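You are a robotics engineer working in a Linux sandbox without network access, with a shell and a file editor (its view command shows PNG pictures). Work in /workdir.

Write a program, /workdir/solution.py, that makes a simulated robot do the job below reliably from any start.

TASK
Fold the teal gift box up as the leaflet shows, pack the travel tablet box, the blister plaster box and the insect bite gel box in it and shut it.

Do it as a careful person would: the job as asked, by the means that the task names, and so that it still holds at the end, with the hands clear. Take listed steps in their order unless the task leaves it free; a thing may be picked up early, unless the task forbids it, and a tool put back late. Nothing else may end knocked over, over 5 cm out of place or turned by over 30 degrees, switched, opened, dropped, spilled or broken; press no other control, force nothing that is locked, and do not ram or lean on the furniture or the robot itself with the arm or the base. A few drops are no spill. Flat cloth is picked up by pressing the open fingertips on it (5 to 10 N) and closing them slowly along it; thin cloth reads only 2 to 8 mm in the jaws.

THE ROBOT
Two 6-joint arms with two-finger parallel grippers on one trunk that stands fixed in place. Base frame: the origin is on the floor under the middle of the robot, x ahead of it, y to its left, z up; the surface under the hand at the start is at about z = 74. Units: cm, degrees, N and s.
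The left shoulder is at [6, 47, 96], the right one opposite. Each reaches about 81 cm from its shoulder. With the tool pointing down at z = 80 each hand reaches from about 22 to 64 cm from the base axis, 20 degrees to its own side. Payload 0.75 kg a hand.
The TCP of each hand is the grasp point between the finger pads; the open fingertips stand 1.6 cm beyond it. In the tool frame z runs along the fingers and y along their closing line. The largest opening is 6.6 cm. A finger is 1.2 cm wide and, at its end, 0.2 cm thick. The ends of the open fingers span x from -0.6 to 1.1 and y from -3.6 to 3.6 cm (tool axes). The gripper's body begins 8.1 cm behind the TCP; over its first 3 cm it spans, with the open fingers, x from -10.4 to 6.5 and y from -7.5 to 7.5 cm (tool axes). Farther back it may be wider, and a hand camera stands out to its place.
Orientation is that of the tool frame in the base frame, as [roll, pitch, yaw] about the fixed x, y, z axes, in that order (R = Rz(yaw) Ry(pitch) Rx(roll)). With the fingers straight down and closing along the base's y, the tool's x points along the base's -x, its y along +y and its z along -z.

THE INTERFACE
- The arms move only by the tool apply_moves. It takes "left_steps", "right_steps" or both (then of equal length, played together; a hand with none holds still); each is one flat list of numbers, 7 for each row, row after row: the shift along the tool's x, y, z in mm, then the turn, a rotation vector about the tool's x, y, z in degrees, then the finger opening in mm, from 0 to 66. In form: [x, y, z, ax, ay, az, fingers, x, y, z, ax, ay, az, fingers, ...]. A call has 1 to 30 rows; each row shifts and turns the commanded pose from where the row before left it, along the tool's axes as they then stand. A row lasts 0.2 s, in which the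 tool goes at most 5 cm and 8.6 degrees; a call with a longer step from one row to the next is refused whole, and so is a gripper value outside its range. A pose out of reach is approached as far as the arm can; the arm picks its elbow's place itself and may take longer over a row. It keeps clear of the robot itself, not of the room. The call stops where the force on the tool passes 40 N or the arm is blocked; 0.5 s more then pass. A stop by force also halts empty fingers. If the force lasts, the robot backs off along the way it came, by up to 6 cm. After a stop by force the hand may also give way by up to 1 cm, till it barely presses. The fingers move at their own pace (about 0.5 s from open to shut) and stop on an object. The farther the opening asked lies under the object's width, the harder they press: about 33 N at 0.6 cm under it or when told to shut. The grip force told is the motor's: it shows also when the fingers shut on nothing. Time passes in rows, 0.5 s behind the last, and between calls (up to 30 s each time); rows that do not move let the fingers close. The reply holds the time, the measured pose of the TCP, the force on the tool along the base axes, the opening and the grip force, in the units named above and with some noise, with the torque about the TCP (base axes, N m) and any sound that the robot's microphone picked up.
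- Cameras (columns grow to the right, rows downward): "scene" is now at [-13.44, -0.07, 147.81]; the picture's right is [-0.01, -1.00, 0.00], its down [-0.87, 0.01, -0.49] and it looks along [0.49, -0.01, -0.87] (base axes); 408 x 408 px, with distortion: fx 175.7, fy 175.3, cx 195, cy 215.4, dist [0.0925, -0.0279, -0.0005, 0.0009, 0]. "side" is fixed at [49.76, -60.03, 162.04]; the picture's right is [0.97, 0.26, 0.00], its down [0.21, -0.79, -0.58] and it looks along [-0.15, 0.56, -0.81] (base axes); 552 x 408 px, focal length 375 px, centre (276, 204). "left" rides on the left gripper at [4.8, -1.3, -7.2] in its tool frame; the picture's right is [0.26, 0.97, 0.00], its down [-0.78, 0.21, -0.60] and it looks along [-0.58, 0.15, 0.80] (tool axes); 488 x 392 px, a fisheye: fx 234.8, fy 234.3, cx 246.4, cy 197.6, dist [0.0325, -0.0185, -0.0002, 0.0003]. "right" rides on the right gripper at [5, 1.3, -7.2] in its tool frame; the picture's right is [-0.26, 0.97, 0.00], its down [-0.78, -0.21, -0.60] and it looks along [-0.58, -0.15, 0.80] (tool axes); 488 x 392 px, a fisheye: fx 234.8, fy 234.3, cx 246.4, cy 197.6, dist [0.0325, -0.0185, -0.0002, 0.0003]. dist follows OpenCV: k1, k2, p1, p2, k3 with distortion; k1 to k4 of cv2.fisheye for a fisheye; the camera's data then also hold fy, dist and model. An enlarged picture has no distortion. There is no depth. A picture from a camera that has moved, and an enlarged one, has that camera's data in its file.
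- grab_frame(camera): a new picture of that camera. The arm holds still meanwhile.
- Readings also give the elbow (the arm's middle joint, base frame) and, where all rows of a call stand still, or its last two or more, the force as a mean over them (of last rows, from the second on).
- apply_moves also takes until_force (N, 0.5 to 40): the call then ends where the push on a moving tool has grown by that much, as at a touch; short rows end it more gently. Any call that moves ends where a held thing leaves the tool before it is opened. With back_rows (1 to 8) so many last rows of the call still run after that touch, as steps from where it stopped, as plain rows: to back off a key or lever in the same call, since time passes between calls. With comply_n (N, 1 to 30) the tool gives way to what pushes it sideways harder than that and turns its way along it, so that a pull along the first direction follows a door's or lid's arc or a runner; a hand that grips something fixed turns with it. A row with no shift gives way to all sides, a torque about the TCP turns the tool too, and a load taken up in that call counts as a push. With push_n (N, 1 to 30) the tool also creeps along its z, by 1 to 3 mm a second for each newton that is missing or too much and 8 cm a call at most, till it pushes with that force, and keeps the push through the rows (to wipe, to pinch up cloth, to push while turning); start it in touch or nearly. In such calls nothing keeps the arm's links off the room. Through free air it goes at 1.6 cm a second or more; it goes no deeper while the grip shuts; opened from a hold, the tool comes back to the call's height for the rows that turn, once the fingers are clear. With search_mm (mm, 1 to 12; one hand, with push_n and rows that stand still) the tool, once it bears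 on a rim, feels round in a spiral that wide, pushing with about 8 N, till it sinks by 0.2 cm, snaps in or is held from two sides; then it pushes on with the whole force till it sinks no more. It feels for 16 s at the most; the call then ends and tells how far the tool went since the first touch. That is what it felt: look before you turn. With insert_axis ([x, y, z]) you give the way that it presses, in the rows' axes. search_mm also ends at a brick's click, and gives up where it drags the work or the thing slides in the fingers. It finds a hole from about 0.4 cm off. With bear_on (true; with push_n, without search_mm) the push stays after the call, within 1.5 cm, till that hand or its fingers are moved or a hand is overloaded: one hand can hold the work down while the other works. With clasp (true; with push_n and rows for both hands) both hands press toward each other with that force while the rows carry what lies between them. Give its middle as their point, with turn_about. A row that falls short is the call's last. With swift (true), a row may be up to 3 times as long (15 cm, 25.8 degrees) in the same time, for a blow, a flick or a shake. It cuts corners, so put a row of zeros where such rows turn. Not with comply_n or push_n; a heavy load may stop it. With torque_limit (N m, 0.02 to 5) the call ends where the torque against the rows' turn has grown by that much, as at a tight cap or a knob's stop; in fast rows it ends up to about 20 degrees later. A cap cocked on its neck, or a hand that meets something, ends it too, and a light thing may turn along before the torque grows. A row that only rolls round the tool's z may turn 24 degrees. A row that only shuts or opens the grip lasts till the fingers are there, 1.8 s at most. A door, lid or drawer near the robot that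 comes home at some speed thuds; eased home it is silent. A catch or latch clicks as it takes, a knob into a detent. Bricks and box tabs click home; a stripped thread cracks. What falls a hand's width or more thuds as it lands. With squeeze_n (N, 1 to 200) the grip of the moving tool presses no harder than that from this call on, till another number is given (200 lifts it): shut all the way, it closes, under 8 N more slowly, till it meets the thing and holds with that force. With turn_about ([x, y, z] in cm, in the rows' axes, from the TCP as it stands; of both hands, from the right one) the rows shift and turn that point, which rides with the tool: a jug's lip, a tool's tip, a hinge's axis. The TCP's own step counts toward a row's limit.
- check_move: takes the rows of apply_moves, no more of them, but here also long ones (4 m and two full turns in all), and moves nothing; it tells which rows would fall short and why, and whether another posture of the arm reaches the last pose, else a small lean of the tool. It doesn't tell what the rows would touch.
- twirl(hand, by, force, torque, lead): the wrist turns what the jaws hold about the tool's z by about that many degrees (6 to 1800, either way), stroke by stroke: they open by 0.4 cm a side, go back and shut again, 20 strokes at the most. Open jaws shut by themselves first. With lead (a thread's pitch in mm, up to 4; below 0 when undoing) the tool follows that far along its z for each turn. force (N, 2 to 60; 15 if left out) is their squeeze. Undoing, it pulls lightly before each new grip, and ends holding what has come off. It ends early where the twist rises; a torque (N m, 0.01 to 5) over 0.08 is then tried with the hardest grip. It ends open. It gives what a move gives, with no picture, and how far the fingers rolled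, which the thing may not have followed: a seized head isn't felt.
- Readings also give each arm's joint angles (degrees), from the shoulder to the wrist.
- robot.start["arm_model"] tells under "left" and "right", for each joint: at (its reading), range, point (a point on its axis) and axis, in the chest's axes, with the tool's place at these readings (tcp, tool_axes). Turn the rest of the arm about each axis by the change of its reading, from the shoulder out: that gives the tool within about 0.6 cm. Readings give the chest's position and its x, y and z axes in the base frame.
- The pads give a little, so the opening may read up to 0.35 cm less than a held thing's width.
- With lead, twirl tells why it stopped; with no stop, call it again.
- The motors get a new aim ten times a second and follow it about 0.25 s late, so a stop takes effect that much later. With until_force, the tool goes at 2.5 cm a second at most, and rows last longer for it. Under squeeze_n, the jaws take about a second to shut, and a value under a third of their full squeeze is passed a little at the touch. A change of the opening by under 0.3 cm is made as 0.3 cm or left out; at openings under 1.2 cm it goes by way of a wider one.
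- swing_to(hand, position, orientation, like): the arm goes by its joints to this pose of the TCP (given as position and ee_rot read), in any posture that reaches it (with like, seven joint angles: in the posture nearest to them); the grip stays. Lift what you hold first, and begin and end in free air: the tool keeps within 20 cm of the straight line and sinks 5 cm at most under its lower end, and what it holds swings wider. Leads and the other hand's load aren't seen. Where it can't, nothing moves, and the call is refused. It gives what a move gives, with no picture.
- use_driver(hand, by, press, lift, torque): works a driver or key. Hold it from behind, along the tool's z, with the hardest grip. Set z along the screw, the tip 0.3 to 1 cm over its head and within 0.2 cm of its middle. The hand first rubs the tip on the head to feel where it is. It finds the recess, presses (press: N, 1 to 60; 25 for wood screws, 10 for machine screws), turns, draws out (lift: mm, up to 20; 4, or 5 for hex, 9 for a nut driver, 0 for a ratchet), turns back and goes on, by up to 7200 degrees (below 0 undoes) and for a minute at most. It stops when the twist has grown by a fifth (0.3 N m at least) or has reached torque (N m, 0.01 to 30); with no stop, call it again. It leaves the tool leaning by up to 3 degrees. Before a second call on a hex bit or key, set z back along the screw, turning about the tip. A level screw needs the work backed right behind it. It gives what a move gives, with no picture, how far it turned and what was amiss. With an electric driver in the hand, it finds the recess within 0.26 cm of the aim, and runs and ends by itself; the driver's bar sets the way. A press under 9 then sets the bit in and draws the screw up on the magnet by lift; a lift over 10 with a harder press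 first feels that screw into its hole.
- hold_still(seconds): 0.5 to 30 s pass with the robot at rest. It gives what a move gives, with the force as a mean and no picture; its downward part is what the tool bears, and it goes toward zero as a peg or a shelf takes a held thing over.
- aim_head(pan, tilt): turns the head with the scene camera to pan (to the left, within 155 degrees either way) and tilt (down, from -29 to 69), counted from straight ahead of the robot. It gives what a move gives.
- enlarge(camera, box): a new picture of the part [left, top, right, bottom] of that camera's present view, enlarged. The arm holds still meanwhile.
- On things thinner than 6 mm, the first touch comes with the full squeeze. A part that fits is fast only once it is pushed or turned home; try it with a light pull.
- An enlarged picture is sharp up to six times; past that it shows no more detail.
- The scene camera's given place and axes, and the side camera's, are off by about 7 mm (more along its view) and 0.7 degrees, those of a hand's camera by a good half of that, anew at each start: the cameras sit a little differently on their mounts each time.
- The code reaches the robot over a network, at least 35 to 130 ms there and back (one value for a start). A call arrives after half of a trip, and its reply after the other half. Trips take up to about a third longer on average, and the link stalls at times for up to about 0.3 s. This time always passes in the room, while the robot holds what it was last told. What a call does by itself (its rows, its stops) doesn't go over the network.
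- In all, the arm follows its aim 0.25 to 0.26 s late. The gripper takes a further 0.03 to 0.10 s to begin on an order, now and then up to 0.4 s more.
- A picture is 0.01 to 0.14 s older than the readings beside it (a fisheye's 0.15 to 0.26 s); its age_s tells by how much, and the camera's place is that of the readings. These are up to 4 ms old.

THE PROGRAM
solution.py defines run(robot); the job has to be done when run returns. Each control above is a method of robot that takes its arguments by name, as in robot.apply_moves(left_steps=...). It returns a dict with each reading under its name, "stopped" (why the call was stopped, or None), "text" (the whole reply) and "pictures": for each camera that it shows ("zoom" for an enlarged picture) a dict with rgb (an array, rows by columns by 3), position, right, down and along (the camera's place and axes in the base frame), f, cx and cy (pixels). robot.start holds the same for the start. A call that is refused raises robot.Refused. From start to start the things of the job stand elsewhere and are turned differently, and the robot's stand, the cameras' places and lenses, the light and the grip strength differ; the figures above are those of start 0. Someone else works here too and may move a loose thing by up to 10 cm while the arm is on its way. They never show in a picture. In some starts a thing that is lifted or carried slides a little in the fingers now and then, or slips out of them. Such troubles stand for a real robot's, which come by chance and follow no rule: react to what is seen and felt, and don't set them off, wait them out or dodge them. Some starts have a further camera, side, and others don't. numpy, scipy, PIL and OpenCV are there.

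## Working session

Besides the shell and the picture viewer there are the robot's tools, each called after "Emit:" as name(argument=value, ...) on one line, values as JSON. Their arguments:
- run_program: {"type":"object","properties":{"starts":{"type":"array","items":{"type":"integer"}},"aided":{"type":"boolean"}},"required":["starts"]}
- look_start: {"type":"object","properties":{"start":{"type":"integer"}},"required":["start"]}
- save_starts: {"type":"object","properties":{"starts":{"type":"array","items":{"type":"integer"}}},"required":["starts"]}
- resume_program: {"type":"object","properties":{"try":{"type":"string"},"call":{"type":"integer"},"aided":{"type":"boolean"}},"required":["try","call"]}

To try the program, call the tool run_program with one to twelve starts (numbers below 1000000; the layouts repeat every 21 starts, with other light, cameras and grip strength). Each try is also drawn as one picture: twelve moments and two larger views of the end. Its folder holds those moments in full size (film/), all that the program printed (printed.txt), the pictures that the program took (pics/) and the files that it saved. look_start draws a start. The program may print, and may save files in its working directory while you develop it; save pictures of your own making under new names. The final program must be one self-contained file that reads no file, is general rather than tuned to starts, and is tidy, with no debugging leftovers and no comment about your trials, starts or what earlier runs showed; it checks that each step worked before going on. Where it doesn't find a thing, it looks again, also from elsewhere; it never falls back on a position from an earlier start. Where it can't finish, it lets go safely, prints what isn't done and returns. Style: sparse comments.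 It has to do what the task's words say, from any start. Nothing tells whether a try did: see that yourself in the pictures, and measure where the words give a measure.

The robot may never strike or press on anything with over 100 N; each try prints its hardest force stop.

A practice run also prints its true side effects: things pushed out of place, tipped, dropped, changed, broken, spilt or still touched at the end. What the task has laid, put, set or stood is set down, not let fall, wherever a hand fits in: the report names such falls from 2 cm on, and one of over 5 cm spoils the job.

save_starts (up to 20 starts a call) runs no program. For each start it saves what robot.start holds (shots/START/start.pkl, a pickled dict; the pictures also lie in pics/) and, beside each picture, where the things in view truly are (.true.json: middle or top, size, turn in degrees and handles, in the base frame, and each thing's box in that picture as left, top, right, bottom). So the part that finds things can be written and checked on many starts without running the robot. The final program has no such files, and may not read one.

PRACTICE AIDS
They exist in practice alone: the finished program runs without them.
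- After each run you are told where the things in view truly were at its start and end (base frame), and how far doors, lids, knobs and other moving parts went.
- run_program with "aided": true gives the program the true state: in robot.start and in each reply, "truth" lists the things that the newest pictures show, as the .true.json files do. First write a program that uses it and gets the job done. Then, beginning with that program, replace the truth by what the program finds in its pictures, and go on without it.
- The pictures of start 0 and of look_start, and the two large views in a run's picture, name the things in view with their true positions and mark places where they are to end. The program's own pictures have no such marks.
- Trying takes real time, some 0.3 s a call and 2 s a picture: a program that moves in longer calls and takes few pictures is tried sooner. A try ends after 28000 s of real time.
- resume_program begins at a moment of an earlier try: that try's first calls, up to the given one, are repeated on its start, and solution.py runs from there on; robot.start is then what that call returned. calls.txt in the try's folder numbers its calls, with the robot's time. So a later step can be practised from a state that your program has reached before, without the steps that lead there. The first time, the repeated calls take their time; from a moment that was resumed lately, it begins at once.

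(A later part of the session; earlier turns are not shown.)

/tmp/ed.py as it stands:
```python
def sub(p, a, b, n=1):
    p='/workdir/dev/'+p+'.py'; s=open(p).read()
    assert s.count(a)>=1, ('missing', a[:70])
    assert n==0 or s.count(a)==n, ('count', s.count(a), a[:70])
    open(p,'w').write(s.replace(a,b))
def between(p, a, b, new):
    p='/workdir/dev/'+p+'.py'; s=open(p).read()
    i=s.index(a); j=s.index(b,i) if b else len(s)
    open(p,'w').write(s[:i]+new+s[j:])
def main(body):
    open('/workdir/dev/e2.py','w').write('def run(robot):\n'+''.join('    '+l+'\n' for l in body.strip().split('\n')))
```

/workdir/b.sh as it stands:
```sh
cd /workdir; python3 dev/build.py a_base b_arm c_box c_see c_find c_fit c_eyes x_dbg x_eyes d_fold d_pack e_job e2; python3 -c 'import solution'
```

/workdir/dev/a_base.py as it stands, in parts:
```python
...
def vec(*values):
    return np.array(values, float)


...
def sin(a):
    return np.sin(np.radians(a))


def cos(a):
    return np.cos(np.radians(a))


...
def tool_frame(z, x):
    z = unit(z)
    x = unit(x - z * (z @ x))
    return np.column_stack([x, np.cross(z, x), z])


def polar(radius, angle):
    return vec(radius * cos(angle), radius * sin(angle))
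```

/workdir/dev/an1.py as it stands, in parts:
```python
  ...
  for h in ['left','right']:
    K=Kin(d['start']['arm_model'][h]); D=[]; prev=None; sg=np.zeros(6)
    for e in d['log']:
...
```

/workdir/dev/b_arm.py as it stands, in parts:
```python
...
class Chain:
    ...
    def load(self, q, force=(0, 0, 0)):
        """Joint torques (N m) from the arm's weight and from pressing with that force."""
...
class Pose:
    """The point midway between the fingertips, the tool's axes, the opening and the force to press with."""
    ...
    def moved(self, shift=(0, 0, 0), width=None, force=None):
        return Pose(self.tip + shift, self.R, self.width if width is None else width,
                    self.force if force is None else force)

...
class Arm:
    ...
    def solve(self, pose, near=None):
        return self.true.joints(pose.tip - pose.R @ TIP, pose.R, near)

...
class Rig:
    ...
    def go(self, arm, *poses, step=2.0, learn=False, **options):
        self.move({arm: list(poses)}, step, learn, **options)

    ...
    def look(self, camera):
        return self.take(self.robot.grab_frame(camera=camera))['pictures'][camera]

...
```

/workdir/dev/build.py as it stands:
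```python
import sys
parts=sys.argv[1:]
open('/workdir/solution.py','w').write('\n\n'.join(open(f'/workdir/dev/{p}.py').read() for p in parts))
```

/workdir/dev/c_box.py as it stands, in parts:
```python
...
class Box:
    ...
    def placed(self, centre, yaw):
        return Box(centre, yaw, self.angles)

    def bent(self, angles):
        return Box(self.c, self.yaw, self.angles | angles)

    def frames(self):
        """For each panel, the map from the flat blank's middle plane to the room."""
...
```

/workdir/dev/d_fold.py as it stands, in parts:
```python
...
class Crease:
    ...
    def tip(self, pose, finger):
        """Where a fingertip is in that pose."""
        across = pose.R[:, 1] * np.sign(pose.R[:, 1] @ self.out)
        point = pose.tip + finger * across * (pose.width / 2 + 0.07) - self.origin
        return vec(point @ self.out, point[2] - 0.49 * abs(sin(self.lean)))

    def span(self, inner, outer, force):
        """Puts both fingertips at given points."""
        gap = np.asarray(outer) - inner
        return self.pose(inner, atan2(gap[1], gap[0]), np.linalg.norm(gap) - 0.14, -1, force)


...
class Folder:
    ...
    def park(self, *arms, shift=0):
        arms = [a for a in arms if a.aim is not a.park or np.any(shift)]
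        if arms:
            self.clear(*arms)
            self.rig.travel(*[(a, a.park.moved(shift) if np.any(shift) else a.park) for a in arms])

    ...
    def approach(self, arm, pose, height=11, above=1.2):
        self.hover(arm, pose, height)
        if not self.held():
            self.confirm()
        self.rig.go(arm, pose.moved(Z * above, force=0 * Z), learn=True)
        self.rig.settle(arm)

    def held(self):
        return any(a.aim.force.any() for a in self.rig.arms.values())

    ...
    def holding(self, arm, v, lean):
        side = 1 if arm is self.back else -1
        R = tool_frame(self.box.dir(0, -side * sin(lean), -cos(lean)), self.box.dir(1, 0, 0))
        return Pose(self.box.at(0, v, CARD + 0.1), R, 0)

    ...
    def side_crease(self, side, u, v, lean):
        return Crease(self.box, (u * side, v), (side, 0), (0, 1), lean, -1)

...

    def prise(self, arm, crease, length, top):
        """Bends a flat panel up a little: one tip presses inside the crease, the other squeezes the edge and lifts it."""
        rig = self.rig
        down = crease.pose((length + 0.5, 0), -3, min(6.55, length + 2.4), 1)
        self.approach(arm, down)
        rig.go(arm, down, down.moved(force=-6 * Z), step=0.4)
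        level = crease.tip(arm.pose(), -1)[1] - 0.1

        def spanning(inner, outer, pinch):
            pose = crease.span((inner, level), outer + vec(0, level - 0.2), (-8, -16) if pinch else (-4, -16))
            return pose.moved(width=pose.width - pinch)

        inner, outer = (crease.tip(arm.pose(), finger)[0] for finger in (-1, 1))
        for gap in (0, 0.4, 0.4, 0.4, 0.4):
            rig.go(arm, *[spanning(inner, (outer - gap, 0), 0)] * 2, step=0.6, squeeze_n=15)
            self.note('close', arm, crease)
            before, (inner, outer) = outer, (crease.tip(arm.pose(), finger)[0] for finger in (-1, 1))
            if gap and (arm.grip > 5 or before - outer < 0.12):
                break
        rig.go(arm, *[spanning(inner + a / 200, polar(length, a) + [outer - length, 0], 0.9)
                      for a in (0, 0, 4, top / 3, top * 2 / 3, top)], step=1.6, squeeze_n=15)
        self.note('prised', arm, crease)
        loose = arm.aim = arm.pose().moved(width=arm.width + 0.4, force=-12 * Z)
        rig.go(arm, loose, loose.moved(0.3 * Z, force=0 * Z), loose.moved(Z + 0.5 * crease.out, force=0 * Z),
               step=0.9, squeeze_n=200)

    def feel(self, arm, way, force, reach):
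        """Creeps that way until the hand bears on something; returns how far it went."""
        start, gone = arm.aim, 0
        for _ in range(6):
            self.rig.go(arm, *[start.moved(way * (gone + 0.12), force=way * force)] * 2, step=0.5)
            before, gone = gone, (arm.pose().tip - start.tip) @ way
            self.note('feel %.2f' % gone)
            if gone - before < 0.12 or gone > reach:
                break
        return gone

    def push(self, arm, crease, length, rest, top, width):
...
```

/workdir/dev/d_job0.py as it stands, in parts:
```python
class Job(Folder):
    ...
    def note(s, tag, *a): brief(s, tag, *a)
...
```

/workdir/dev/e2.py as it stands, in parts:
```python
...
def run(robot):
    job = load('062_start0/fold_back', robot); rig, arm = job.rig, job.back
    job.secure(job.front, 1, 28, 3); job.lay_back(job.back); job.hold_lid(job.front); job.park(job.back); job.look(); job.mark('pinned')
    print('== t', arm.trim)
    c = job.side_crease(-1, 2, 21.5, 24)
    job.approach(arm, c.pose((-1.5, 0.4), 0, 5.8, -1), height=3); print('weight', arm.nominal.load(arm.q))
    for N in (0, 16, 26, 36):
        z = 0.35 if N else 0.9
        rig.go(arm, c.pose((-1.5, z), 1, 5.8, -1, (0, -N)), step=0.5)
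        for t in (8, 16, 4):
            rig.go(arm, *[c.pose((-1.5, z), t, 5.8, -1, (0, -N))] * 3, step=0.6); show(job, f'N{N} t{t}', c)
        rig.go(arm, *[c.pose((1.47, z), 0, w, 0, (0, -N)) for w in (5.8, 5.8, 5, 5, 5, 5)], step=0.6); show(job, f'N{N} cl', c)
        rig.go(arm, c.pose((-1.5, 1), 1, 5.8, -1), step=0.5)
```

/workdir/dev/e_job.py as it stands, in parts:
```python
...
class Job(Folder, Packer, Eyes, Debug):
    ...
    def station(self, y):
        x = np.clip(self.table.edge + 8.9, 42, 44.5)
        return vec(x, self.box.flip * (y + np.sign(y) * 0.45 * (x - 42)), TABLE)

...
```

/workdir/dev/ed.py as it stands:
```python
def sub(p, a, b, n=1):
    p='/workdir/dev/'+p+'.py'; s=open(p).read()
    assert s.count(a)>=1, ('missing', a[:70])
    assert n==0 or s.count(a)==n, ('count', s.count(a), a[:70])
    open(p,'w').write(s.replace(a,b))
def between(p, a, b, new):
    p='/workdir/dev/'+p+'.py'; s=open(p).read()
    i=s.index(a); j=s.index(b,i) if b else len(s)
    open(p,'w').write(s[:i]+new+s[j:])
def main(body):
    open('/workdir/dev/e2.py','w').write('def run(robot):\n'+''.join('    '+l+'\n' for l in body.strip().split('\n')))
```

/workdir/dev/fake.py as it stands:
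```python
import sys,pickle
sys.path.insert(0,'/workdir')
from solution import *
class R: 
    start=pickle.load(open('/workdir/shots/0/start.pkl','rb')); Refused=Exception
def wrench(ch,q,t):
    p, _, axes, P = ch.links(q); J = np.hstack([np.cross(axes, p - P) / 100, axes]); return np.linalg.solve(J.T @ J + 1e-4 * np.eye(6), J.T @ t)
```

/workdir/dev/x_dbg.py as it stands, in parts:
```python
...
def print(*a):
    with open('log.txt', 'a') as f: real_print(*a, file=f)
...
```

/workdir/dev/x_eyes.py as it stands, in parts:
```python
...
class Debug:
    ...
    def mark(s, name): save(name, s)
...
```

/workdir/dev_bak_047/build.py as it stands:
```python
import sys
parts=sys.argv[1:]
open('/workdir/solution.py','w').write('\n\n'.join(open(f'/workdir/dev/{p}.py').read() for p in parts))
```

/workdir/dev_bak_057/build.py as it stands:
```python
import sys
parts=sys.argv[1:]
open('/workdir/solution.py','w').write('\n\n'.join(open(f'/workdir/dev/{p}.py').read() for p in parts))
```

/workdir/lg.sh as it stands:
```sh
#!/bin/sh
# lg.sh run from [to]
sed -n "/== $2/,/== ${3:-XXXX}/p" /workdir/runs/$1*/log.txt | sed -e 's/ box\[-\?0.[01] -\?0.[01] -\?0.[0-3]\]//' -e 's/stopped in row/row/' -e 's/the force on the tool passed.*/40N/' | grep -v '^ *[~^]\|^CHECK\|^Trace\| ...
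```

```bash
cd /workdir; cat runs/064_start0/log.txt | cut -c1-220; ./lg.sh 062_start0 fold_lid | head -70
```

```text
over     BW=3 FL=19 tilt 3 F=[-16  19   6] e=[-0.22  0.09  0.59]
look30 BW=-0/5 LID=4/-0 
CHECKPOINT pinned call 382
== t {1: array([ 0.18, -0.39,  0.3 , -0.08,  0.1 ,  0.11]), -1: array([ 0.05, -0.25,  0.52,  0.08,  0.13,  0.04])}
weight [-0.    6.62  2.39 -0.12  0.01  0.  ]
N0 t8 tau [-0.8  3.7 -0.2  1.9] cmd [-7.6  5.   0.3 -0.8] ff [0. 0. 0. 0.] F [13.  5. -7.] (-1.54,0.89)(4.34,1.73) w=5.8 g=0 0.1
N0 t16 tau [-1.5  3.  -0.1  1.2] cmd [-8.2  6.7  2.5 -1.2] ff [0. 0. 0. 0.] F [11.  6. -8.] (-1.51,0.85)(4.20,2.48) w=5.8 g=0 0.1
N0 t4 tau [-0.4 -4.4  0.3 -2. ] cmd [ 3.6 -0.2 -0.5  0.4] ff [0. 0. 0. 0.] F [-12.  -6.   4.] (-1.74,0.87)(4.19,1.26) w=5.8 g=0 0.1
N0 cl tau [ 0.2 -2.8  0.3 -1.8] cmd [3.1 0.4 0.  0.5] ff [0. 0. 0. 0.] F [-8. -4.  5.] (-1.27,0.81)(3.86,0.79) w=4.99 g=0 0.1
N16 t8 tau [ 5.7  6.4 -0.8  1.4] cmd [ 4.   7.4 -0.  -0.3] ff [ 7.4  4.  -0.6  0.3] F [10.  5.  9.] (-1.62,0.45)(4.24,1.25) w=5.77 g=0 0.1
N16 t16 tau [ 5.   5.1 -0.4  0.7] cmd [4.2 7.4 1.1 0.1] ff [ 7.4  4.2 -0.4  0.4] F [8. 3. 8.] (-1.62,0.46)(4.05,2.08) w=5.75 g=0 0.1
N16 t4 tau [ 4.  -0.5 -0.5 -1.4] cmd [ 9.4  3.3 -0.4  0.8] ff [ 7.4  3.9 -0.7  0.2] F [-8. -2. 12.] (-1.63,0.44)(4.25,0.81) w=5.75 g=0 0.1
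N16 cl tau [ 4.5 -1.5 -0.3 -1.9] cmd [ 9.2  3.8 -0.5 -0.1] ff [ 7.3  3.8 -0.8 -0. ] F [-12.  -5.  15.] (-1.23,0.47)(3.92,0.43) w=5.01 g=2 0.1
N26 t8 tau [ 7.1  8.4 -1.   2.1] cmd [ 6.4  9.6 -0.2 -0.2] ff [12.   6.5 -1.   0.5] F [14.  6. 10.] (-1.58,0.43)(4.33,1.24) w=5.82 g=0 0.1
N26 t16 tau [ 6.1  6.7 -0.6  1.3] cmd [ 6.6 10.5  2.  -0.2] ff [12.1  6.8 -0.7  0.7] F [11.  4. 10.] (-1.61,0.47)(4.13,2.08) w=5.82 g=0 0.1
N26 t4 tau [ 5.4  0.3 -0.5 -1.2] cmd [11.7  4.5  0.   0.9] ff [12.   6.3 -1.1  0.3] F [-7. -4. 16.] (-1.58,0.44)(4.39,0.82) w=5.84 g=0 0.1
N26 cl tau [ 6.3  1.6 -0.6 -1. ] cmd [11.7  3.7 -0.9  0.4] ff [11.9  6.1 -1.3 -0. ] F [-4. -3. 16.] (-1.24,0.46)(3.96,0.43) w=5.06 g=3 0.1
N36 t8 tau [ 8.9  9.1 -1.2  2. ] cmd [ 8.5 10.6 -0.7 -0.3] ff [16.6  9.  -1.3  0.7] F [13.  6. 14.] (-1.71,0.45)(4.22,1.24) w=5.84 g=0 0.1
N36 t16 tau [ 6.7  7.4 -0.7  1.3] cmd [ 8.6 10.3  0.6  0. ] ff [16.7  9.4 -0.9  0.9] F [11.  5. 10.] (-1.75,0.45)(3.99,2.05) w=5.82 g=0 0.1
N36 t4 tau [ 6.   0.2 -0.5 -1.5] cmd [12.8  3.2 -1.3  1.1] ff [16.5  8.8 -1.6  0.3] F [-8. -4. 18.] (-1.73,0.45)(4.28,0.84) w=5.89 g=0 0.1
N36 cl tau [ 6.  -0.1 -0.4 -1.5] cmd [12.6  3.1 -1.3  0.7] ff [16.5  8.5 -1.8 -0. ] F [-9. -5. 17.] (-1.36,0.44)(3.89,0.41) w=5.11 g=4 0.1
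== fold_lid
over     BW=3 FL=19 tilt 3 F=[-15  18   6] e=[-0.27  0.17  0.57]
look30 BW=-1/3 FL=23/19 
close    LS=92 lbe=89 tilt 3 (-1.88,0.42)(4.58,0.17) w=6.33 g=0 F=[15  5  7]
close     tilt 3 (-1.91,0.40)(4.11,0.18) w=5.89 g=0 F=[17  6  8]
close     tilt 4 (-1.72,0.40)(4.09,0.17) w=5.68 g=7 F=[24  8  4]
prised    box[-0.1 -0.1 -1.3] tilt 4 (-1.11,0.43)(3.00,2.22) w=4.35 g=0 F=[12  0  4]
flat 118 of 120  box[-0.1 -0.1 -1.3] tilt 4
look31 BW=-1/4 LID=4/0 w-=1 mv[-0.2 0.0 -1.6] 
look32 BW=-0/4 LID=5/0 
close     tilt 4 (-1.88,0.41)(4.59,0.16) w=6.33 g=0 F=[19  7  6]
close     tilt 4 (-1.89,0.42)(4.13,0.19) w=5.89 g=0 F=[19  7  5]
close     tilt 4 (-1.76,0.43)(4.04,0.23) w=5.66 g=5 F=[22  7  4]
prised   lw=0 box[-0.2 -0.0 -1.7] tilt 4 (-1.04,0.51)(3.08,2.28) w=4.35 g=0 F=[12  1  3]
flat 119 of 120  box[-0.2 -0.0 -1.7] tilt 4
look33 BW=-0/4 LID=4/0 w-=1 mv[-0.3 0.0 -1.8] 
look34 BW=0/5 LID=4/0 
close     tilt 5 (-1.88,0.43)(4.59,0.20) w=6.33 g=0 F=[19  6  6]
close     tilt 5 (-1.85,0.42)(4.18,0.18) w=5.89 g=0 F=[18  7  6]
close     tilt 5 (-1.74,0.43)(4.10,0.22) w=5.7 g=7 F=[23  7  3]
prised    box[-0.2 -0.0 -1.4] tilt 5 (-1.05,0.44)(3.11,2.19) w=4.37 g=0 F=[11 -1  4]
flat 119 of 120  box[-0.2 -0.0 -1.4] tilt 5
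look35 w-=2 mv[-0.2 0.0 -1.5] 
close     tilt 5 (-2.28,0.39)(4.19,0.14) w=6.33 g=0 F=[19  6  6]
close     tilt 5 (-2.27,0.42)(4.01,0.20) w=6.14 g=7 F=[22  6  4]
prised    tilt 5 (-1.69,0.44)(3.00,2.29) w=4.9 g=0 F=[13  0  5]
flat 120 of 120  tilt 5
look37 w-=2 
close     tilt 5 (-1.92,0.41)(4.58,0.18) w=6.37 g=0 F=[17  6  8]
close     tilt 5 (-1.92,0.40)(4.15,0.17) w=5.93 g=0 F=[19  4  8]
close    lw=2 tilt 5 (-1.82,0.41)(4.08,0.23) w=5.77 g=8 F=[24  9  4]
prised    box[-0.2 0.0 -1.4] tilt 5 (-1.12,0.45)(3.21,2.25) w=4.55 g=0 F=[12 -1  3]
flat 120 of 120  box[-0.2 0.0 -1.4] tilt 5
look39 w-=1 mv[-0.2 0.1 -1.2] 
close     tilt 5 (-1.98,0.41)(4.48,0.17) w=6.33 g=0 F=[16  6  5]
close     tilt 5 (-2.05,0.40)(4.13,0.16) w=6.05 g=4 F=[23  9  3]
close    lw=2 tilt 5 (-1.84,0.45)(4.18,0.26) w=5.89 g=8 F=[24  7  2]
prised   lw=1 tilt 5 (-1.31,0.43)(2.93,2.16) w=4.44 g=0 F=[12 -1  4]
flat 120 of 120  tilt 5
look41 w-=2 
close     tilt 5 (-1.89,0.43)(4.59,0.17) w=6.35 g=0 F=[19  7  6]
close     tilt 5 (-1.89,0.42)(4.14,0.20) w=5.89 g=0 F=[19  6  8]
close     tilt 5 (-1.74,0.43)(4.08,0.23) w=5.68 g=7 F=[24  8  4]
prised    tilt 5 (-0.99,0.42)(3.09,2.17) w=4.3 g=0 F=[10 -2  3]
flat 120 of 120  tilt 5
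look43 w-=2 
look44 BW=8 mv[-0.4 -0.1 0.6] 
close     tilt 6 (-2.15,0.39)(4.36,0.14) w=6.37 g=0 F=[19  7  6]
close     tilt 6 (-2.13,0.43)(4.04,0.22) w=6.03 g=2 F=[21  8  6]
close     tilt 6 (-1.87,0.43)(4.10,0.23) w=5.84 g=8 F=[18  6  3]
prised   lw=1 box[-0.3 0.1 -1.1] tilt 6 (-1.26,0.44)(2.99,2.20) w=4.46 g=0 F=[12 -1  3]
flat 119 of 120  box[-0.3 0.1 -1.1] tilt 6
look45 w-=1 mv[-0.1 0.0 -1.1] 
  File "solution.py", line 1077, in run_from
  File "solution.py", line 1812, in fold_lid
  File "solution.py", line 1627, in until
<run_path>.Failed: bending a wing
```

```bash
cd /workdir; grep -n "def prise" -A28 dev_bak_057/d_fold.py; ./lg.sh 060_start4 fold_sides | head -40; ls runs/064_start0 runs/064_start0/film
```

```text
147:    def prise(self, arm, crease, length, top=38):
148-        """Bends a flat panel up a little: one tip presses inside the crease, the other squeezes the edge and lifts it."""
149-        rig = self.rig
150-        down = crease.pose((length + 0.5, 0), -3.5, min(6.55, length + 2.4), 1)
151-        self.approach(arm, down)
152-        rig.go(arm, down, down.moved(force=-6 * Z), step=0.4)
153-        self.note('touch', arm, crease)
154-        arm.aim = arm.pose().moved(width=down.width, force=-6 * Z)
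155-        inner = crease.tip(arm.aim, -1)
156-        rig.go(arm, arm.aim.moved(-0.1 * Z, force=-22 * Z), step=0.6)
157-        self.note('press', arm, crease)
158-
159-        def lifted(angle, gap):
160-            edge = polar(length + 0.07 + gap, angle) + [0, inner[1] - CARD]
161-            return crease.span(inner, edge, (-8, -28)).moved(width=length - 0.85)
162-
163-        rig.go(arm, *[lifted(a, gap) for a, gap in zip((0.3, 0.6, 0.9, 1.2, 1.5, 3, 5, top / 2, top),
164-                                                       (0.4, 0.25, 0.1, 0, 0, 0, 0, 0, 0))], step=0.8, squeeze_n=13)
165-        self.note('prised', arm, crease)
166-        kept = arm.width > length - 0.55
167-        loose = arm.aim = arm.pose().moved(width=arm.width + 0.3, force=-20 * Z)
168-        rig.go(arm, loose, loose.moved(0.3 * Z, force=0 * Z), loose.moved(Z + 0.5 * crease.out, force=0 * Z),
169-               step=0.9, squeeze_n=200)
170-        return kept
171-
172-    def push(self, arm, crease, length, top, force, width, strokes=1):
173-        """Swings a panel that stands a little up over to that angle with the outer finger."""
174-        rig, grip = self.rig, length * 0.72
175-
== fold_sides
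close     (-1.46,0.40)(5.09,0.15) w=6.42 g=0 F=[21 10  5]
close     (-1.46,0.42)(4.87,0.23) w=6.19 g=4 F=[14  7  5]
close     (-1.38,0.41)(4.87,0.20) w=6.11 g=8 F=[25 11  4]
prised   LS=15 box[0.1 0.1 -1.0] (-1.14,0.39)(4.64,1.42) w=5.73 g=10 F=[20  9  5]
prised   LS=32 box[0.2 0.1 -1.5] (-0.87,0.44)(4.00,2.77) w=5.26 g=5 F=[18  6  4]
stands 0 of 6 LS=10 box[0.2 0.2 -1.5]
look8  mv[0.4 0.1 -1.6] 
feel 0.03 
pushed   LS=136 lbe=-2 lfe=-2 box[0.1 0.2 -1.7] (-8.39,3.12)(-2.19,2.67) w=6.08 g=2 F=[21  9  1]
bear 136 LS=138 lbe=-6 lfe=-6 box[0.1 0.2 -1.7] (-8.47,2.82)(-2.29,2.56) w=6.05 g=2 F=[18  8  3]
bear 139 LS=140 lbe=-11 lfe=-11 box[0.1 0.2 -1.7] (-8.60,2.74)(-2.39,2.46) w=6.08 g=2 F=[-3 -4 10]
bear 141 LS=142 lbe=-17 lfe=-17 box[0.1 0.2 -1.7] (-8.59,2.64)(-2.48,2.36) w=5.98 g=1 F=[ 6 -2 16]
bear 143 LS=147 lbe=-28 lfe=-28 box[0.1 0.2 -1.7] (-8.86,2.38)(-2.67,2.12) w=6.06 g=3 F=[19  8 17]
bear 149 LS=149 lbe=-36 lfe=-36 box[0.1 0.2 -1.7] (-8.93,2.34)(-2.71,2.08) w=6.1 g=3 F=[ 3 -1 14]
bear 150 LS=150 lbe=-42 lfe=-42 box[0.1 0.2 -1.7] (-8.94,2.28)(-2.78,2.00) w=6.03 g=2 F=[ 8  1 16]
stands 0 of 15 LS=86 lbe=-19 lfe=-19 box[0.1 0.2 -1.7]
look9 s-=0/86 e--=0/-19 e-+=18/-19 e++=4/0 mv[0.3 0.2 -1.9] 
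look10 s-=0/86 e--=0/-19 e-+=19/-19 e++=5/0 mv[-0.6 -0.2 3.8] 
close     (-1.44,0.38)(5.01,0.14) w=6.32 g=0 F=[22 10  4]
close     (-1.42,0.41)(4.54,0.19) w=5.82 g=0 F=[21 10  4]
close     (-1.47,0.40)(4.03,0.17) w=5.36 g=0 F=[22 10  6]
close     (-1.48,0.36)(3.48,0.14) w=4.83 g=0 F=[23 11  4]
close     (-1.46,0.40)(3.05,0.19) w=4.38 g=0 F=[21 10  6]
prised    (-1.52,0.38)(2.19,1.30) w=3.68 g=0 F=[13  6  8]
prised   LS=92 (-1.53,0.56)(1.51,2.78) w=3.62 g=0 F=[ 8 10  3]
stands 0 of 26 LS=86
look11 s-=-0/86 e--=0/-19 e-+=18/-19 e++=5/0 
close     (-1.51,0.40)(5.05,0.16) w=6.42 g=0 F=[22 10  6]
close     (-1.50,0.41)(4.53,0.18) w=5.9 g=0 F=[22 10  5]
close     (-1.50,0.39)(4.05,0.15) w=5.42 g=0 F=[22 10  5]
close     (-1.50,0.43)(3.58,0.19) w=4.94 g=0 F=[22 10  5]
close     (-1.51,0.37)(3.09,0.15) w=4.46 g=0 F=[21 10  6]
prised    (-1.59,0.41)(2.15,1.32) w=3.71 g=0 F=[20 10  5]
prised   LS=91 (-1.66,0.51)(1.50,2.72) w=3.71 g=0 F=[5 9 5]
stands 0 of 25 LS=86
look12 s-=-0/86 e--=0/-19 e-+=18/-19 e++=5/0 
close     (-1.60,0.42)(4.99,0.16) w=6.46 g=0 F=[18  9  5]
close     (-1.57,0.45)(4.53,0.26) w=5.97 g=0 F=[10  5  6]
close     (-1.62,0.33)(4.09,0.10) w=5.57 g=0 F=[-1 -2 16]
runs/064_start0:
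calls.txt
film
film.png
log.txt
look30.pkl
pics
pinned.pkl
printed.txt
solution.py

runs/064_start0/film:
00_754s.png
01_754s.png
02_794s.png
03_794s.png
04_794s.png
05_794s.png
06_836s.png
07_836s.png
08_836s.png
09_836s.png
10_836s.png
11_836s.png
```

```bash
cd /workdir; sed -n 380,392p runs/064_start0/calls.txt | cut -c1-260; cat runs/064_start0/printed.txt | head; grep -l "STOP" runs/0[56]*/log.txt | head -20; grep -h "STOP" runs/05[7-9]*/log.txt runs/06*/log.txt | cut -c1-200 | sort | uniq -c | sort -rn | head
```

```text
380 774.8 s apply_moves
381 778.2 s apply_moves
382 778.3 s enlarge
383 780.6 s apply_moves
384 785.3 s apply_moves
385 786.5 s apply_moves
386 787.5 s apply_moves
387 789.5 s apply_moves
388 791.7 s apply_moves
389 794.3 s apply_moves
390 796.9 s apply_moves
391 797.7 s apply_moves
392 799.1 s apply_moves
runs/057_start0/log.txt
runs/057_start11/log.txt
runs/057_start4/log.txt
runs/059_start0/log.txt
runs/059_start10/log.txt
runs/059_start11/log.txt
runs/059_start4/log.txt
runs/060_start0/log.txt
runs/060_start11/log.txt
     14 STOP a pose is out of reach of the right arm 
      4 STOP a pose is out of reach of the left arm 
      2 STOP stopped in row 19 (right hand): the force on the tool passed its limit at 40 N (the readings are from after the stop); the commanded pose is now the measured one RS=149 rbe=-38 rfe=-38 box[-0.1 -
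      2 STOP a pose is out of reach of the right arm  box[-0.5 -0.1 -0.9]
      2 STOP a pose is out of reach of the right arm  box[-0.4 -0.1 -0.3]
      2 STOP a pose is out of reach of the right arm  box[-0.3 -0.1 -0.3]
      1 STOP stopped in row 30 (left hand): the force on the tool passed its limit at 40 N (the readings are from after the stop); the commanded pose is now the measured one IW=48 WT=8 box[-0.0 0.0 -0.3]
      1 STOP stopped in row 30 (left hand): the force on the tool passed its limit at 40 N (the readings are from after the stop); the commanded pose is now the measured one IW=32 WT=10 box[-0.0 0.0 -0.1]
      1 STOP stopped in row 19 (right hand): the force on the tool passed its limit at 40 N (the readings are from after the stop); the commanded pose is now the measured one RS=149 rbe=-38 rfe=-38 box[-0.0 -
      1 STOP stopped in row 19 (right hand): the force on the tool passed its limit at 40 N (the readings are from after the stop); the commanded pose is now the measured one RS=147 rbe=-30 rfe=-30 box[-0.1 -
```

```bash
cd /workdir; ./lg.sh 062_start0 fold_sides fold_lid | grep -v "^close\|^bear\|^feel" | head -120
```

```text
== fold_sides
look7 e--=-9/0 
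prised   LS=3 box[0.2 0.1 -1.9] (-0.36,0.41)(3.83,2.47) w=4.53 g=0 F=[16  6  4]
flat 120 of 120  box[0.2 0.1 -1.9]
look8 s-=4 e--=-8/0 mv[0.3 0.0 -1.6] 
prised   LS=33 box[0.2 0.1 -2.0] (-0.21,0.42)(4.14,2.63) w=4.74 g=5 F=[18  5  0]
flat 120 of 120 LS=11 box[0.2 0.1 -2.0]
look9 e--=-7/0 mv[0.3 0.1 -1.6] 
pushed   LS=136 lbe=-2 lfe=-2 box[0.0 0.1 -1.4] (-8.45,3.18)(-2.19,2.74) w=6.14 g=4 F=[20 10 -1]
flat 0 of 120 LS=86 lbe=-28 lfe=-28 box[0.0 0.1 -1.4]
look10 e--=-28 e-+=-28 mv[0.1 0.1 -1.1] 
prised   RS=4 box[-0.4 -0.1 0.2] (-0.52,0.46)(3.20,2.96) w=4.35 g=0 F=[-15  -8  10]
look11 s+=2 
prised   RS=37 box[-0.3 -0.1 0.3] (0.03,0.55)(3.70,3.08) w=4.32 g=4 F=[-19 -10  10]
look12 s+=12 
pushed   RS=134 (-8.55,3.41)(-2.47,2.91) w=5.96 g=1 F=[-12  -7   6]
look13 s+=85 e+-=-10 e++=-9 
== fold_ears
ear      LS=80 RS=84 lbe=169 rbe=-10 rfe=-10 F=[-17 -11   3] e=[ 0.09 -0.24  0.25]
look14 s-=81 e-+=91 
ear      RS=69 lbe=91 rbe=164 F=[11 10 -6] e=[-0.11  0.02  0.05]
look15 s+=68 e++=89 
look18  mv[-0.1 0.8 -0.3] 
ear      LS=71 lfe=167 rbe=88 F=[-20  14   3] e=[0.13 0.01 0.07]
look19 s-=72 e--=90 
ear      RS=62 lfe=89 rfe=172 F=[12 -9 -6] e=[-0.15 -0.01  0.07]
look20 e+-=95 
== fold_front
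prised   IW=21 WT=14 (-0.35,0.32)(3.82,2.80) w=4.71 g=6 F=[-16  26  11]
look21 WT=5/0 
prised   IW=26 WT=13 (-0.24,0.34)(3.79,2.79) w=4.58 g=7 F=[-16  27  11]
look22 WT=7/0 
prised   IW=29 WT=13 (-0.31,0.35)(3.74,2.81) w=4.6 g=5 F=[-18  28  10]
look23 WT=7/0 
look24 FW=-5/-0 WT=11/0 mv[0.4 -0.3 1.7] 
nudge    IW=8 LS=92 WT=0 (-4.59,2.62)(0.15,3.28) w=4.65 g=2 F=[ 20 -14  -6]
nudge    LS=87 RS=92 rfe=92 (-4.49,2.98)(0.25,3.67) w=4.65 g=2 F=[-16  12   5]
edge     FW=44 IW=29 WT=19 F=[-4  5 -5] e=[-0.31 -0.01  0.41]
up       FW=87 IW=18 WT=12 F=[-11  10   5] e=[-0.    0.15  0.17]
raised   FW=91 IW=29 WT=62 lfe=103 rfe=99 F=[-8 10 10] e=[ 0.05 -0.11 -0.02]
tuck     IW=44 LS=90 RS=90 WT=98 lfe=92 rfe=92 (-2.81,2.25)(0.21,2.35) w=2.88 g=4 F=[-13  17   9]
seat     FW=89 IW=63 WT=96 lfe=90 rfe=90 box[-0.1 0.3 -1.0] (-1.80,2.18)(0.25,2.24) w=1.91 g=29 F=[ 13 -13   1]
seat     IW=84 RS=89 WT=82 rfe=90 box[-0.1 0.3 -1.0] (-1.44,2.34)(0.20,2.25) w=1.5 g=33 F=[ 14 -16  -1]
seat     FW=90 IW=107 WT=70 box[-0.1 0.3 -1.0] (-1.01,2.41)(0.15,2.25) w=1.03 g=25 F=[ 16 -16  -2]
seat     IW=105 WT=76 box[-0.1 0.3 -0.8] (-0.77,2.23)(0.20,2.22) w=0.83 g=32 F=[-11  13  10]
seat     FW=90 IW=101 WT=80 box[-0.1 0.3 -0.8] (-0.78,2.12)(0.25,2.23) w=0.9 g=33 F=[-11  14  15] heard: click, click
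look25 s-=91 s+=89 e+-=97/90 
== fold_back
look26 e+-=97/90 
look27 e+-=97/90 
prised   FL=44 (-0.85,0.45)(2.86,2.96) w=4.35 g=4 F=[-14 -22  11]
look28 FL=15 e+-=97/90 
pinched  FL=33 F=[-12  -7  16] e=[-0.12 -0.13  0.33]
lifted   BW=81 FL=18 rbe=89 F=[ -8 -19  -8] e=[-0.2   0.17 -0.07]
lowered  BW=34 FL=39 F=[9 6 1] e=[-0.21 -0.03  0.53]
look29 BW=30 FL=21 e+-=97/90 
== fold_lid
```

```bash
cd /workdir/dev
cat > p_tmp.py <<'E'
from ed import *
between('d_fold', '    def prise(', '    def feel(', '''    def prise(self, arm, crease, length, top):
        """Bends a flat panel up a little; an edge that slips off stays ajar and is easier to catch."""
        down = crease.pose((length + 0.5, 0), -3, min(6.55, length + 2.4), 1)
        self.approach(arm, down)
        for _ in range(3):
            self.rig.go(arm, down.moved(Z), down, down.moved(force=-6 * Z), step=0.6)
            lifted = self.lift_edge(arm, crease, length, top)
            loose = arm.aim = arm.pose().moved(width=arm.width + 0.4, force=-12 * Z)
            self.rig.go(arm, loose, loose.moved(0.3 * Z, force=0 * Z),
                        loose.moved(Z + 0.5 * crease.out, down.width, 0 * Z), step=0.9, squeeze_n=200)
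            if lifted:
                break

    def lift_edge(self, arm, crease, length, top):
        """One tip presses inside the crease, the other squeezes the panel's edge and lifts it; tells if it held."""
        rig, level = self.rig, crease.tip(arm.pose(), -1)[1] - 0.1

        def spanning(angle, gap, pinch):
            edge = polar(length, angle) + [outer - length - gap, level - 0.2]
            pose = crease.span((inner, level), edge, (-6, -26) if pinch else (-4, -16))
            return pose.moved(width=pose.width - pinch)

        inner, outer = (crease.tip(arm.pose(), finger)[0] for finger in (-1, 1))
        for gap in (0, 0.4, 0.4, 0.4, 0.4):
            rig.go(arm, *[spanning(0, gap, 0)] * 2, step=0.6, squeeze_n=12)
            self.note('close', arm, crease)
            before, (inner, outer) = outer, (crease.tip(arm.pose(), finger)[0] for finger in (-1, 1))
            if gap and (arm.grip > 5 or before - outer < 0.12):
                break
        for angles in ((0, 0, 1, 2), (4, 6), (8, 10, 12), (15, 18), (22, 26), (30, top)):
            rig.go(arm, *[spanning(a, 0, 1.5) for a in angles], step=0.6, squeeze_n=12)
            self.note('prised', arm, crease)
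            if arm.grip < 2:
                return angles[0] >= 30
        return True

''')
main('''
job = load('064_start0/pinned', robot); job.pinned = True
for side in (-1, 1):
    job.prise(job.back, job.side_crease(side, 8.2, 21.5, 24 if side < 0 else 12), 4.1, 35 if side < 0 else 42); job.note('done')
    job.park(job.back); job.look()
job.mark('prised')
''')
E
python3 p_tmp.py; sh ../b.sh
```

```text
(no output)
```

Emit:
resume_program(try="064_start0", call=382, aided=true)

```text
start 0: the program ran to its end; ended at 871 s after 54 calls; force stops 0; side effects: travel box lid is still touched; picture: runs/065_start0/film.png
truly, at the start (base frame, cm): teal gift box middle [38.7, 1.0, 74.1], turned 152.0 degrees; travel tablet box middle [56.6, 23.7, 74.9], turned -24.0 degrees; teal gift box inside top [38.7, 0.9, 74.3], turned 152.0 degrees; blister plaster box middle [52.3, 39.0, 74.8], turned 78.0 degrees; insect bite gel box middle [39.5, -39.9, 75.0], turned -15.0 degrees; teal gift box back wall middle [34.1, -7.9, 74.1], turned to -0.0 degrees (shut 90.0, open 0.0); teal gift box lid middle [29.6, -16.3, 74.1], turned to -0.0 degrees (shut 90.0, open 0.0); teal gift box left back ear middle [43.9, -13.0, 74.1], turned to 0.0 degrees (shut 90.0, open 0.0); teal gift box right front ear middle [33.7, 15.2, 74.1], turned to -0.0 degrees (shut 90.0, open 0.0); teal gift box right back ear middle [24.3, -2.7, 74.1], turned to 0.0 degrees (shut 90.0, open 0.0); teal gift box left lid wing middle [38.3, -21.3, 74.1], turned to 0.0 degrees (shut 90.0, open 0.0); teal gift box right lid wing middle [20.6, -11.9, 74.1], turned to 0.0 degrees (shut 90.0, open 0.0); teal gift box left side middle [48.5, -4.1, 74.1], turned to 0.0 degrees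 (shut 90.0, open 0.0); teal gift box inner wall middle [46.0, 14.8, 74.1], turned to -0.0 degrees (shut 90.0, open 0.0); teal gift box right side middle [28.9, 6.2, 74.1], turned to 0.0 degrees (shut 90.0, open 0.0); teal gift box wall top middle [44.7, 12.4, 74.1], turned to -0.0 degrees (shut 90.0, open 0.0)
truly, at the end (base frame, cm): teal gift box middle [42.8, 2.9, 74.4], turned 172.0 degrees; travel tablet box middle [60.1, 30.1, 74.9], turned 0.0 degrees; teal gift box inside top [42.8, 2.7, 74.6], turned 172.0 degrees; blister plaster box middle [52.3, 39.0, 74.8], turned 78.0 degrees; insect bite gel box middle [50.2, -44.0, 75.0], turned 0.0 degrees; teal gift box back wall middle [41.4, -7.1, 74.1], turned to 2.2 degrees (shut 90.0, open 0.0); teal gift box lid middle [40.1, -16.6, 74.1], turned to 0.0 degrees (shut 90.0, open 0.0); teal gift box left back ear middle [47.6, -5.3, 76.5], turned to 90.6 degrees (shut 90.0, open 0.0); teal gift box right back ear middle [35.8, -3.7, 76.6], turned to 88.1 degrees (shut 90.0, open 0.0); teal gift box left lid wing middle [50.0, -18.3, 74.2], turned to 0.8 degrees (shut 90.0, open 0.0); teal gift box right lid wing middle [30.1, -15.5, 74.4], turned to 6.5 degrees (shut 90.0, open 0.0); teal gift box left side middle [51.3, 1.6, 76.9], turned to 91.6 degrees (shut 90.0, open 0.0); teal gift box lid flap middle [38.8, -25.5, 74.8], turned to 18.8 degrees (shut 90.0, open 0.0); teal gift box right side middle [34.1, 4.0, 76.9], turned to 88.7 degrees (shut 90.0, open 0.0); teal gift box inner wall middle [43.7, 9.7, 77.3], turned to 99.4 degrees (shut 90.0, open 0.0); teal gift box wall top middle [43.8, 10.0, 79.6], turned to 79.7 degrees (shut 90.0, open 0.0)
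truly, parts that move: teal gift box back wall turns from 90 (shut) to 0 (open) degrees: -0 at the start, -0 to 30.4 on the way, 2.2 at the end; teal gift box lid turns from 90 (shut) to 0 (open) degrees: -0 at the start, -0.7 to -0 on the way, 0 at the end; teal gift box left back ear turns from 90 (shut) to 0 (open) degrees: 0 at the start, 0 to 90.6 on the way, 90.6 at the end; teal gift box right front ear turns from 90 (shut) to 0 (open) degrees: -0 at the start, -0 to -0 on the way, -0 at the end; teal gift box right back ear turns from 90 (shut) to 0 (open) degrees: 0 at the start, 0 to 88.2 on the way, 88.1 at the end; teal gift box left lid wing turns from 90 (shut) to 0 (open) degrees: 0 at the start, 0 to 11.3 on the way, 0.8 at the end; teal gift box right lid wing turns from 90 (shut) to 0 (open) degrees: 0 at the start, 0 to 20.9 on the way, 6.5 at the end; teal gift box left side turns from 90 (shut) to 0 (open) degrees: 0 at the start, 0 to 91.7 on the way, 91.6 at the end
```

```bash
cd /workdir; cat runs/065_start0/log.txt | cut -c1-170
```

```text
close    BW=2 LS=92 tilt 2 (-2.01,0.39)(4.46,0.17) w=6.33 g=0 F=[19  7  7]
close     tilt 2 (-1.97,0.41)(4.13,0.17) w=5.96 g=1 F=[20  8  5]
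close     box[-0.2 -0.2 -1.2] tilt 2 (-1.80,0.41)(4.07,0.20) w=5.73 g=5 F=[18  6  7]
prised   lw=2 box[-0.3 -0.3 -1.8] tilt 2 (-1.65,0.42)(4.05,0.30) w=5.57 g=9 F=[18  4 10]
prised   lw=6 box[-0.3 -0.3 -2.1] tilt 2 (-1.45,0.41)(4.06,0.57) w=5.38 g=10 F=[19  5  9]
prised   lw=11 box[-0.4 -0.4 -2.7] tilt 1 (-1.24,0.40)(4.00,0.95) w=5.13 g=8 F=[16  5  9]
prised   lbe=91 lw=0 box[-0.5 -0.5 -3.4] tilt 2 (-0.98,0.39)(3.15,1.12) w=4.07 g=0 F=[12  2 11]
close     box[-0.5 -0.5 -3.4] tilt 2 (-1.08,0.42)(5.40,0.18) w=6.35 g=0 F=[18  6  6]
close     box[-0.5 -0.5 -3.4] tilt 2 (-1.07,0.38)(4.93,0.15) w=5.87 g=0 F=[16  6  8]
close     box[-0.5 -0.5 -3.4] tilt 2 (-1.06,0.40)(4.49,0.17) w=5.43 g=0 F=[16  4  7]
close     box[-0.5 -0.5 -3.4] tilt 2 (-1.04,0.39)(4.12,0.17) w=5.04 g=0 F=[20  8  6]
close     box[-0.6 -0.4 -3.7] tilt 2 (-0.88,0.41)(4.10,0.20) w=4.85 g=8 F=[21  7  6]
prised   lw=2 box[-0.6 -0.4 -4.4] tilt 2 (-0.53,0.40)(4.18,0.33) w=4.58 g=10 F=[19  6  8]
prised   lw=6 box[-0.7 -0.4 -4.5] tilt 2 (-0.49,0.38)(4.10,0.58) w=4.46 g=9 F=[14  3  7]
prised   lw=0 box[-0.7 -0.4 -4.6] tilt 2 (-0.36,0.40)(2.96,0.79) w=3.22 g=0 F=[14  2 10]
close     box[-0.7 -0.4 -4.6] tilt 2 (-0.72,0.38)(5.66,0.15) w=6.26 g=0 F=[12  4  6]
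close     box[-0.7 -0.4 -4.6] tilt 2 (-0.74,0.41)(5.18,0.17) w=5.8 g=0 F=[19  8  6]
close     box[-0.7 -0.4 -4.6] tilt 2 (-0.79,0.40)(4.67,0.17) w=5.34 g=0 F=[19  7  5]
close     box[-0.7 -0.4 -4.6] tilt 2 (-0.93,0.42)(4.11,0.18) w=4.92 g=0 F=[17  7  4]
close     box[-0.8 -0.4 -4.7] tilt 2 (-0.81,0.41)(4.02,0.19) w=4.71 g=6 F=[23  7  4]
prised   lw=2 box[-0.8 -0.4 -4.7] tilt 2 (-0.70,0.40)(3.98,0.33) w=4.55 g=10 F=[20  6  9]
prised   lw=5 box[-0.8 -0.3 -5.0] tilt 2 (-0.51,0.41)(4.00,0.60) w=4.39 g=9 F=[20  6  6]
prised   lw=1 box[-0.8 -0.4 -5.4] tilt 2 (-0.36,0.41)(2.84,0.79) w=3.1 g=0 F=[13  3 11]
done      box[-0.9 -0.4 -5.4] tilt 2
look31  mv[-0.7 -0.4 -5.3] 
close     tilt 2 (-1.92,0.45)(4.77,0.27) w=6.55 g=0 F=[-7 -6  2]
close     tilt 2 (-1.83,0.40)(4.43,0.20) w=6.12 g=0 F=[-8 -7 14]
close     tilt 2 (-1.83,0.43)(3.99,0.27) w=5.68 g=0 F=[-8 -7 14]
close     tilt 2 (-1.70,0.42)(3.86,0.24) w=5.43 g=5 F=[-9 -5 14]
prised   rw=2 tilt 2 (-1.31,0.43)(3.86,0.37) w=5.04 g=8 F=[-10  -5  14]
prised   rw=6 tilt 2 (-1.16,0.43)(3.83,0.63) w=4.85 g=10 F=[-11  -7  14]
prised   rw=11 tilt 2 (-1.02,0.42)(3.77,1.00) w=4.69 g=10 F=[-9 -5 15]
prised   rw=16 tilt 2 (-0.83,0.43)(3.67,1.34) w=4.46 g=8 F=[-14  -6  14]
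prised   rw=21 tilt 2 (-0.34,0.46)(3.55,1.67) w=3.93 g=6 F=[-16  -5  11]
prised   rw=6 tilt 2 (-0.46,0.48)(2.73,2.27) w=3.52 g=0 F=[-13  -7  10]
done      box[-0.0 -0.3 1.2] tilt 2
look32 w+=8 mv[0.1 -0.2 1.6] 
CHECKPOINT prised call 436
```

```bash
cd /workdir/dev
cat > t8.py <<'E'
from fake import *
job=load('062_start0/fold_back',R); arm=job.back
print(job.box.c, job.box.yaw, R.start['arm_model']['right']['range'])
for side in (-1,1):
  for bw in (25,35,50,65):
    b=job.box.bent({'back':bw,'lid':0,'tilt':0}); Rl,p=b.frames()['lid']
    out,al,n=Rl@X*side,Rl@Y,Rl@Z; s=''
    for psi in range(-180,180,30):
        e=out*cos(psi)+n*sin(psi)
        P=Pose(Rl@vec(side*8.7,22.8,1.5)+p,tool_frame(-al,-e),1); q=arm.solve(P)
        s+=' %4.0f'%q[5] if q is not None else ' None'
    print(side,bw,q[:5].round(),s)
for cx in (42,44.5):
  job.table.edge=cx-8.9; job.box=job.box.placed(job.station(-7),180)
  print('hold',[(v,job.front.solve(job.holding(job.front,v,42))[[1,2,4]].round()) for v in (-1.8,0,1.5)])
  for side,lean in ((-1,28),(-1,34),(1,16)):
    for v in (3.6,1.5,0,-1.8):
        c=job.side_crease(side,8.65,v,lean)
        print(cx,side,lean,v,[None if (q:=arm.solve(P)) is None else q[[1,2,3,4]].round() for P in (c.pose((5.3,0),-3,6.5,1),c.span((-1.2,.3),polar(4.8,30),(0,0)))])
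E
python3 t8.py
```

```text
(no output)
```

```bash
cd /workdir/dev; cat log.txt | tail -40; rm log.txt; echo "print=real_print" >> fake.py
```

```text
[41.93  2.32 74.  ] 176.26422504758457 [[-175.0, 175.0], [-104.0, 70.0], [0.0, 0.0], [2.0, 178.0], [-175.0, 175.0], [-105.0, 126.0], [-175.0, 175.0]]
-1 25 [ 13.  41. 102.  83.  61.]   131  101   71   41   12  -18  -47  -77 -107 -137 -168  162
-1 35 [17. 34. 99. 72. 53.]   146  116   86   56   27   -3  -32  -62  -92 -122 -152  177
-1 50 [25. 31. 90. 46. 49.]   177  147  116   86   57   27   -2  -32  -61  -91 -122 -152
-1 65 [34. 35. 73. 21. 59.]  -154  175  145  115   85   55   26   -4  -34  -64  -94 -124
1 25 [ 22.  27. 137. 105.  60.]   -75  -46  -17   13   43   73  103  134  165 -165 -135 -105
1 35 [ 29.  17. 135.  97.  45.]   -57  -28    1   31   60   91  121  152 -177 -146 -116  -86
1 50 [ 39.  11. 124.  61.  33.]   -12   17   47   76  106  137  168 -161 -130 -100  -70  -41
1 65 [ 48.  14. 107.  21.  41.]    34   64   94  124  154 -175 -145 -114  -84  -54  -25    5
hold [(-1.8, array([56., 69., 36.])), (0, array([59., 63., 37.])), (1.5, array([61., 58., 38.]))]
42 -1 28 3.6 [array([56., 64., 30., 54.]), array([44., 89., 40., 19.])]
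42 -1 28 1.5 [array([58., 59., 29., 55.]), array([46., 86., 34., 19.])]
42 -1 28 0 [array([60., 55., 28., 56.]), array([47., 83., 30., 20.])]
42 -1 28 -1.8 [array([62., 50., 27., 57.]), array([49., 79., 25., 21.])]
42 -1 34 3.6 [array([55., 67., 39., 51.]), array([45., 91., 63., 21.])]
42 -1 34 1.5 [array([57., 63., 38., 52.]), array([46., 88., 58., 21.])]
42 -1 34 0 [array([59., 60., 37., 52.]), array([47., 85., 54., 20.])]
42 -1 34 -1.8 [array([61., 56., 36., 53.]), array([49., 82., 49., 20.])]
42 1 16 3.6 [array([ 31., 112.,  17.,  24.]), array([39., 95., 30., 55.])]
42 1 16 1.5 [array([ 33., 108.,  14.,  26.]), array([41., 91., 30., 56.])]
42 1 16 0 [array([ 34., 105.,  13.,  27.]), array([43., 88., 29., 57.])]
42 1 16 -1.8 [array([ 36., 101.,  11.,  29.]), array([45., 84., 29., 58.])]
hold [(-1.8, array([62., 58., 41.])), (0, array([65., 51., 42.])), (1.5, array([68., 45., 44.]))]
44.5 -1 28 3.6 [array([60., 56., 29., 58.]), array([46., 85., 37., 22.])]
44.5 -1 28 1.5 [array([62., 51., 28., 60.]), array([48., 81., 33., 23.])]
44.5 -1 28 0 [array([64., 47., 27., 61.]), array([49., 78., 29., 23.])]
44.5 -1 28 -1.8 [array([67., 41., 26., 63.]), array([51., 74., 26., 24.])]
44.5 -1 34 3.6 [array([59., 60., 37., 56.]), array([47., 86., 57., 24.])]
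44.5 -1 34 1.5 [array([61., 55., 36., 56.]), array([48., 83., 53., 24.])]
44.5 -1 34 0 [array([63., 52., 36., 57.]), array([49., 80., 50., 24.])]
44.5 -1 34 -1.8 [array([65., 47., 34., 58.]), array([51., 77., 46., 24.])]
44.5 1 16 3.6 [array([ 32., 110.,  18.,  26.]), array([41., 92., 28., 58.])]
44.5 1 16 1.5 [array([ 34., 106.,  15.,  27.]), array([43., 88., 28., 59.])]
44.5 1 16 0 [array([ 35., 103.,  14.,  29.]), array([44., 85., 28., 60.])]
44.5 1 16 -1.8 [array([37., 99., 12., 30.]), array([46., 81., 28., 61.])]
```

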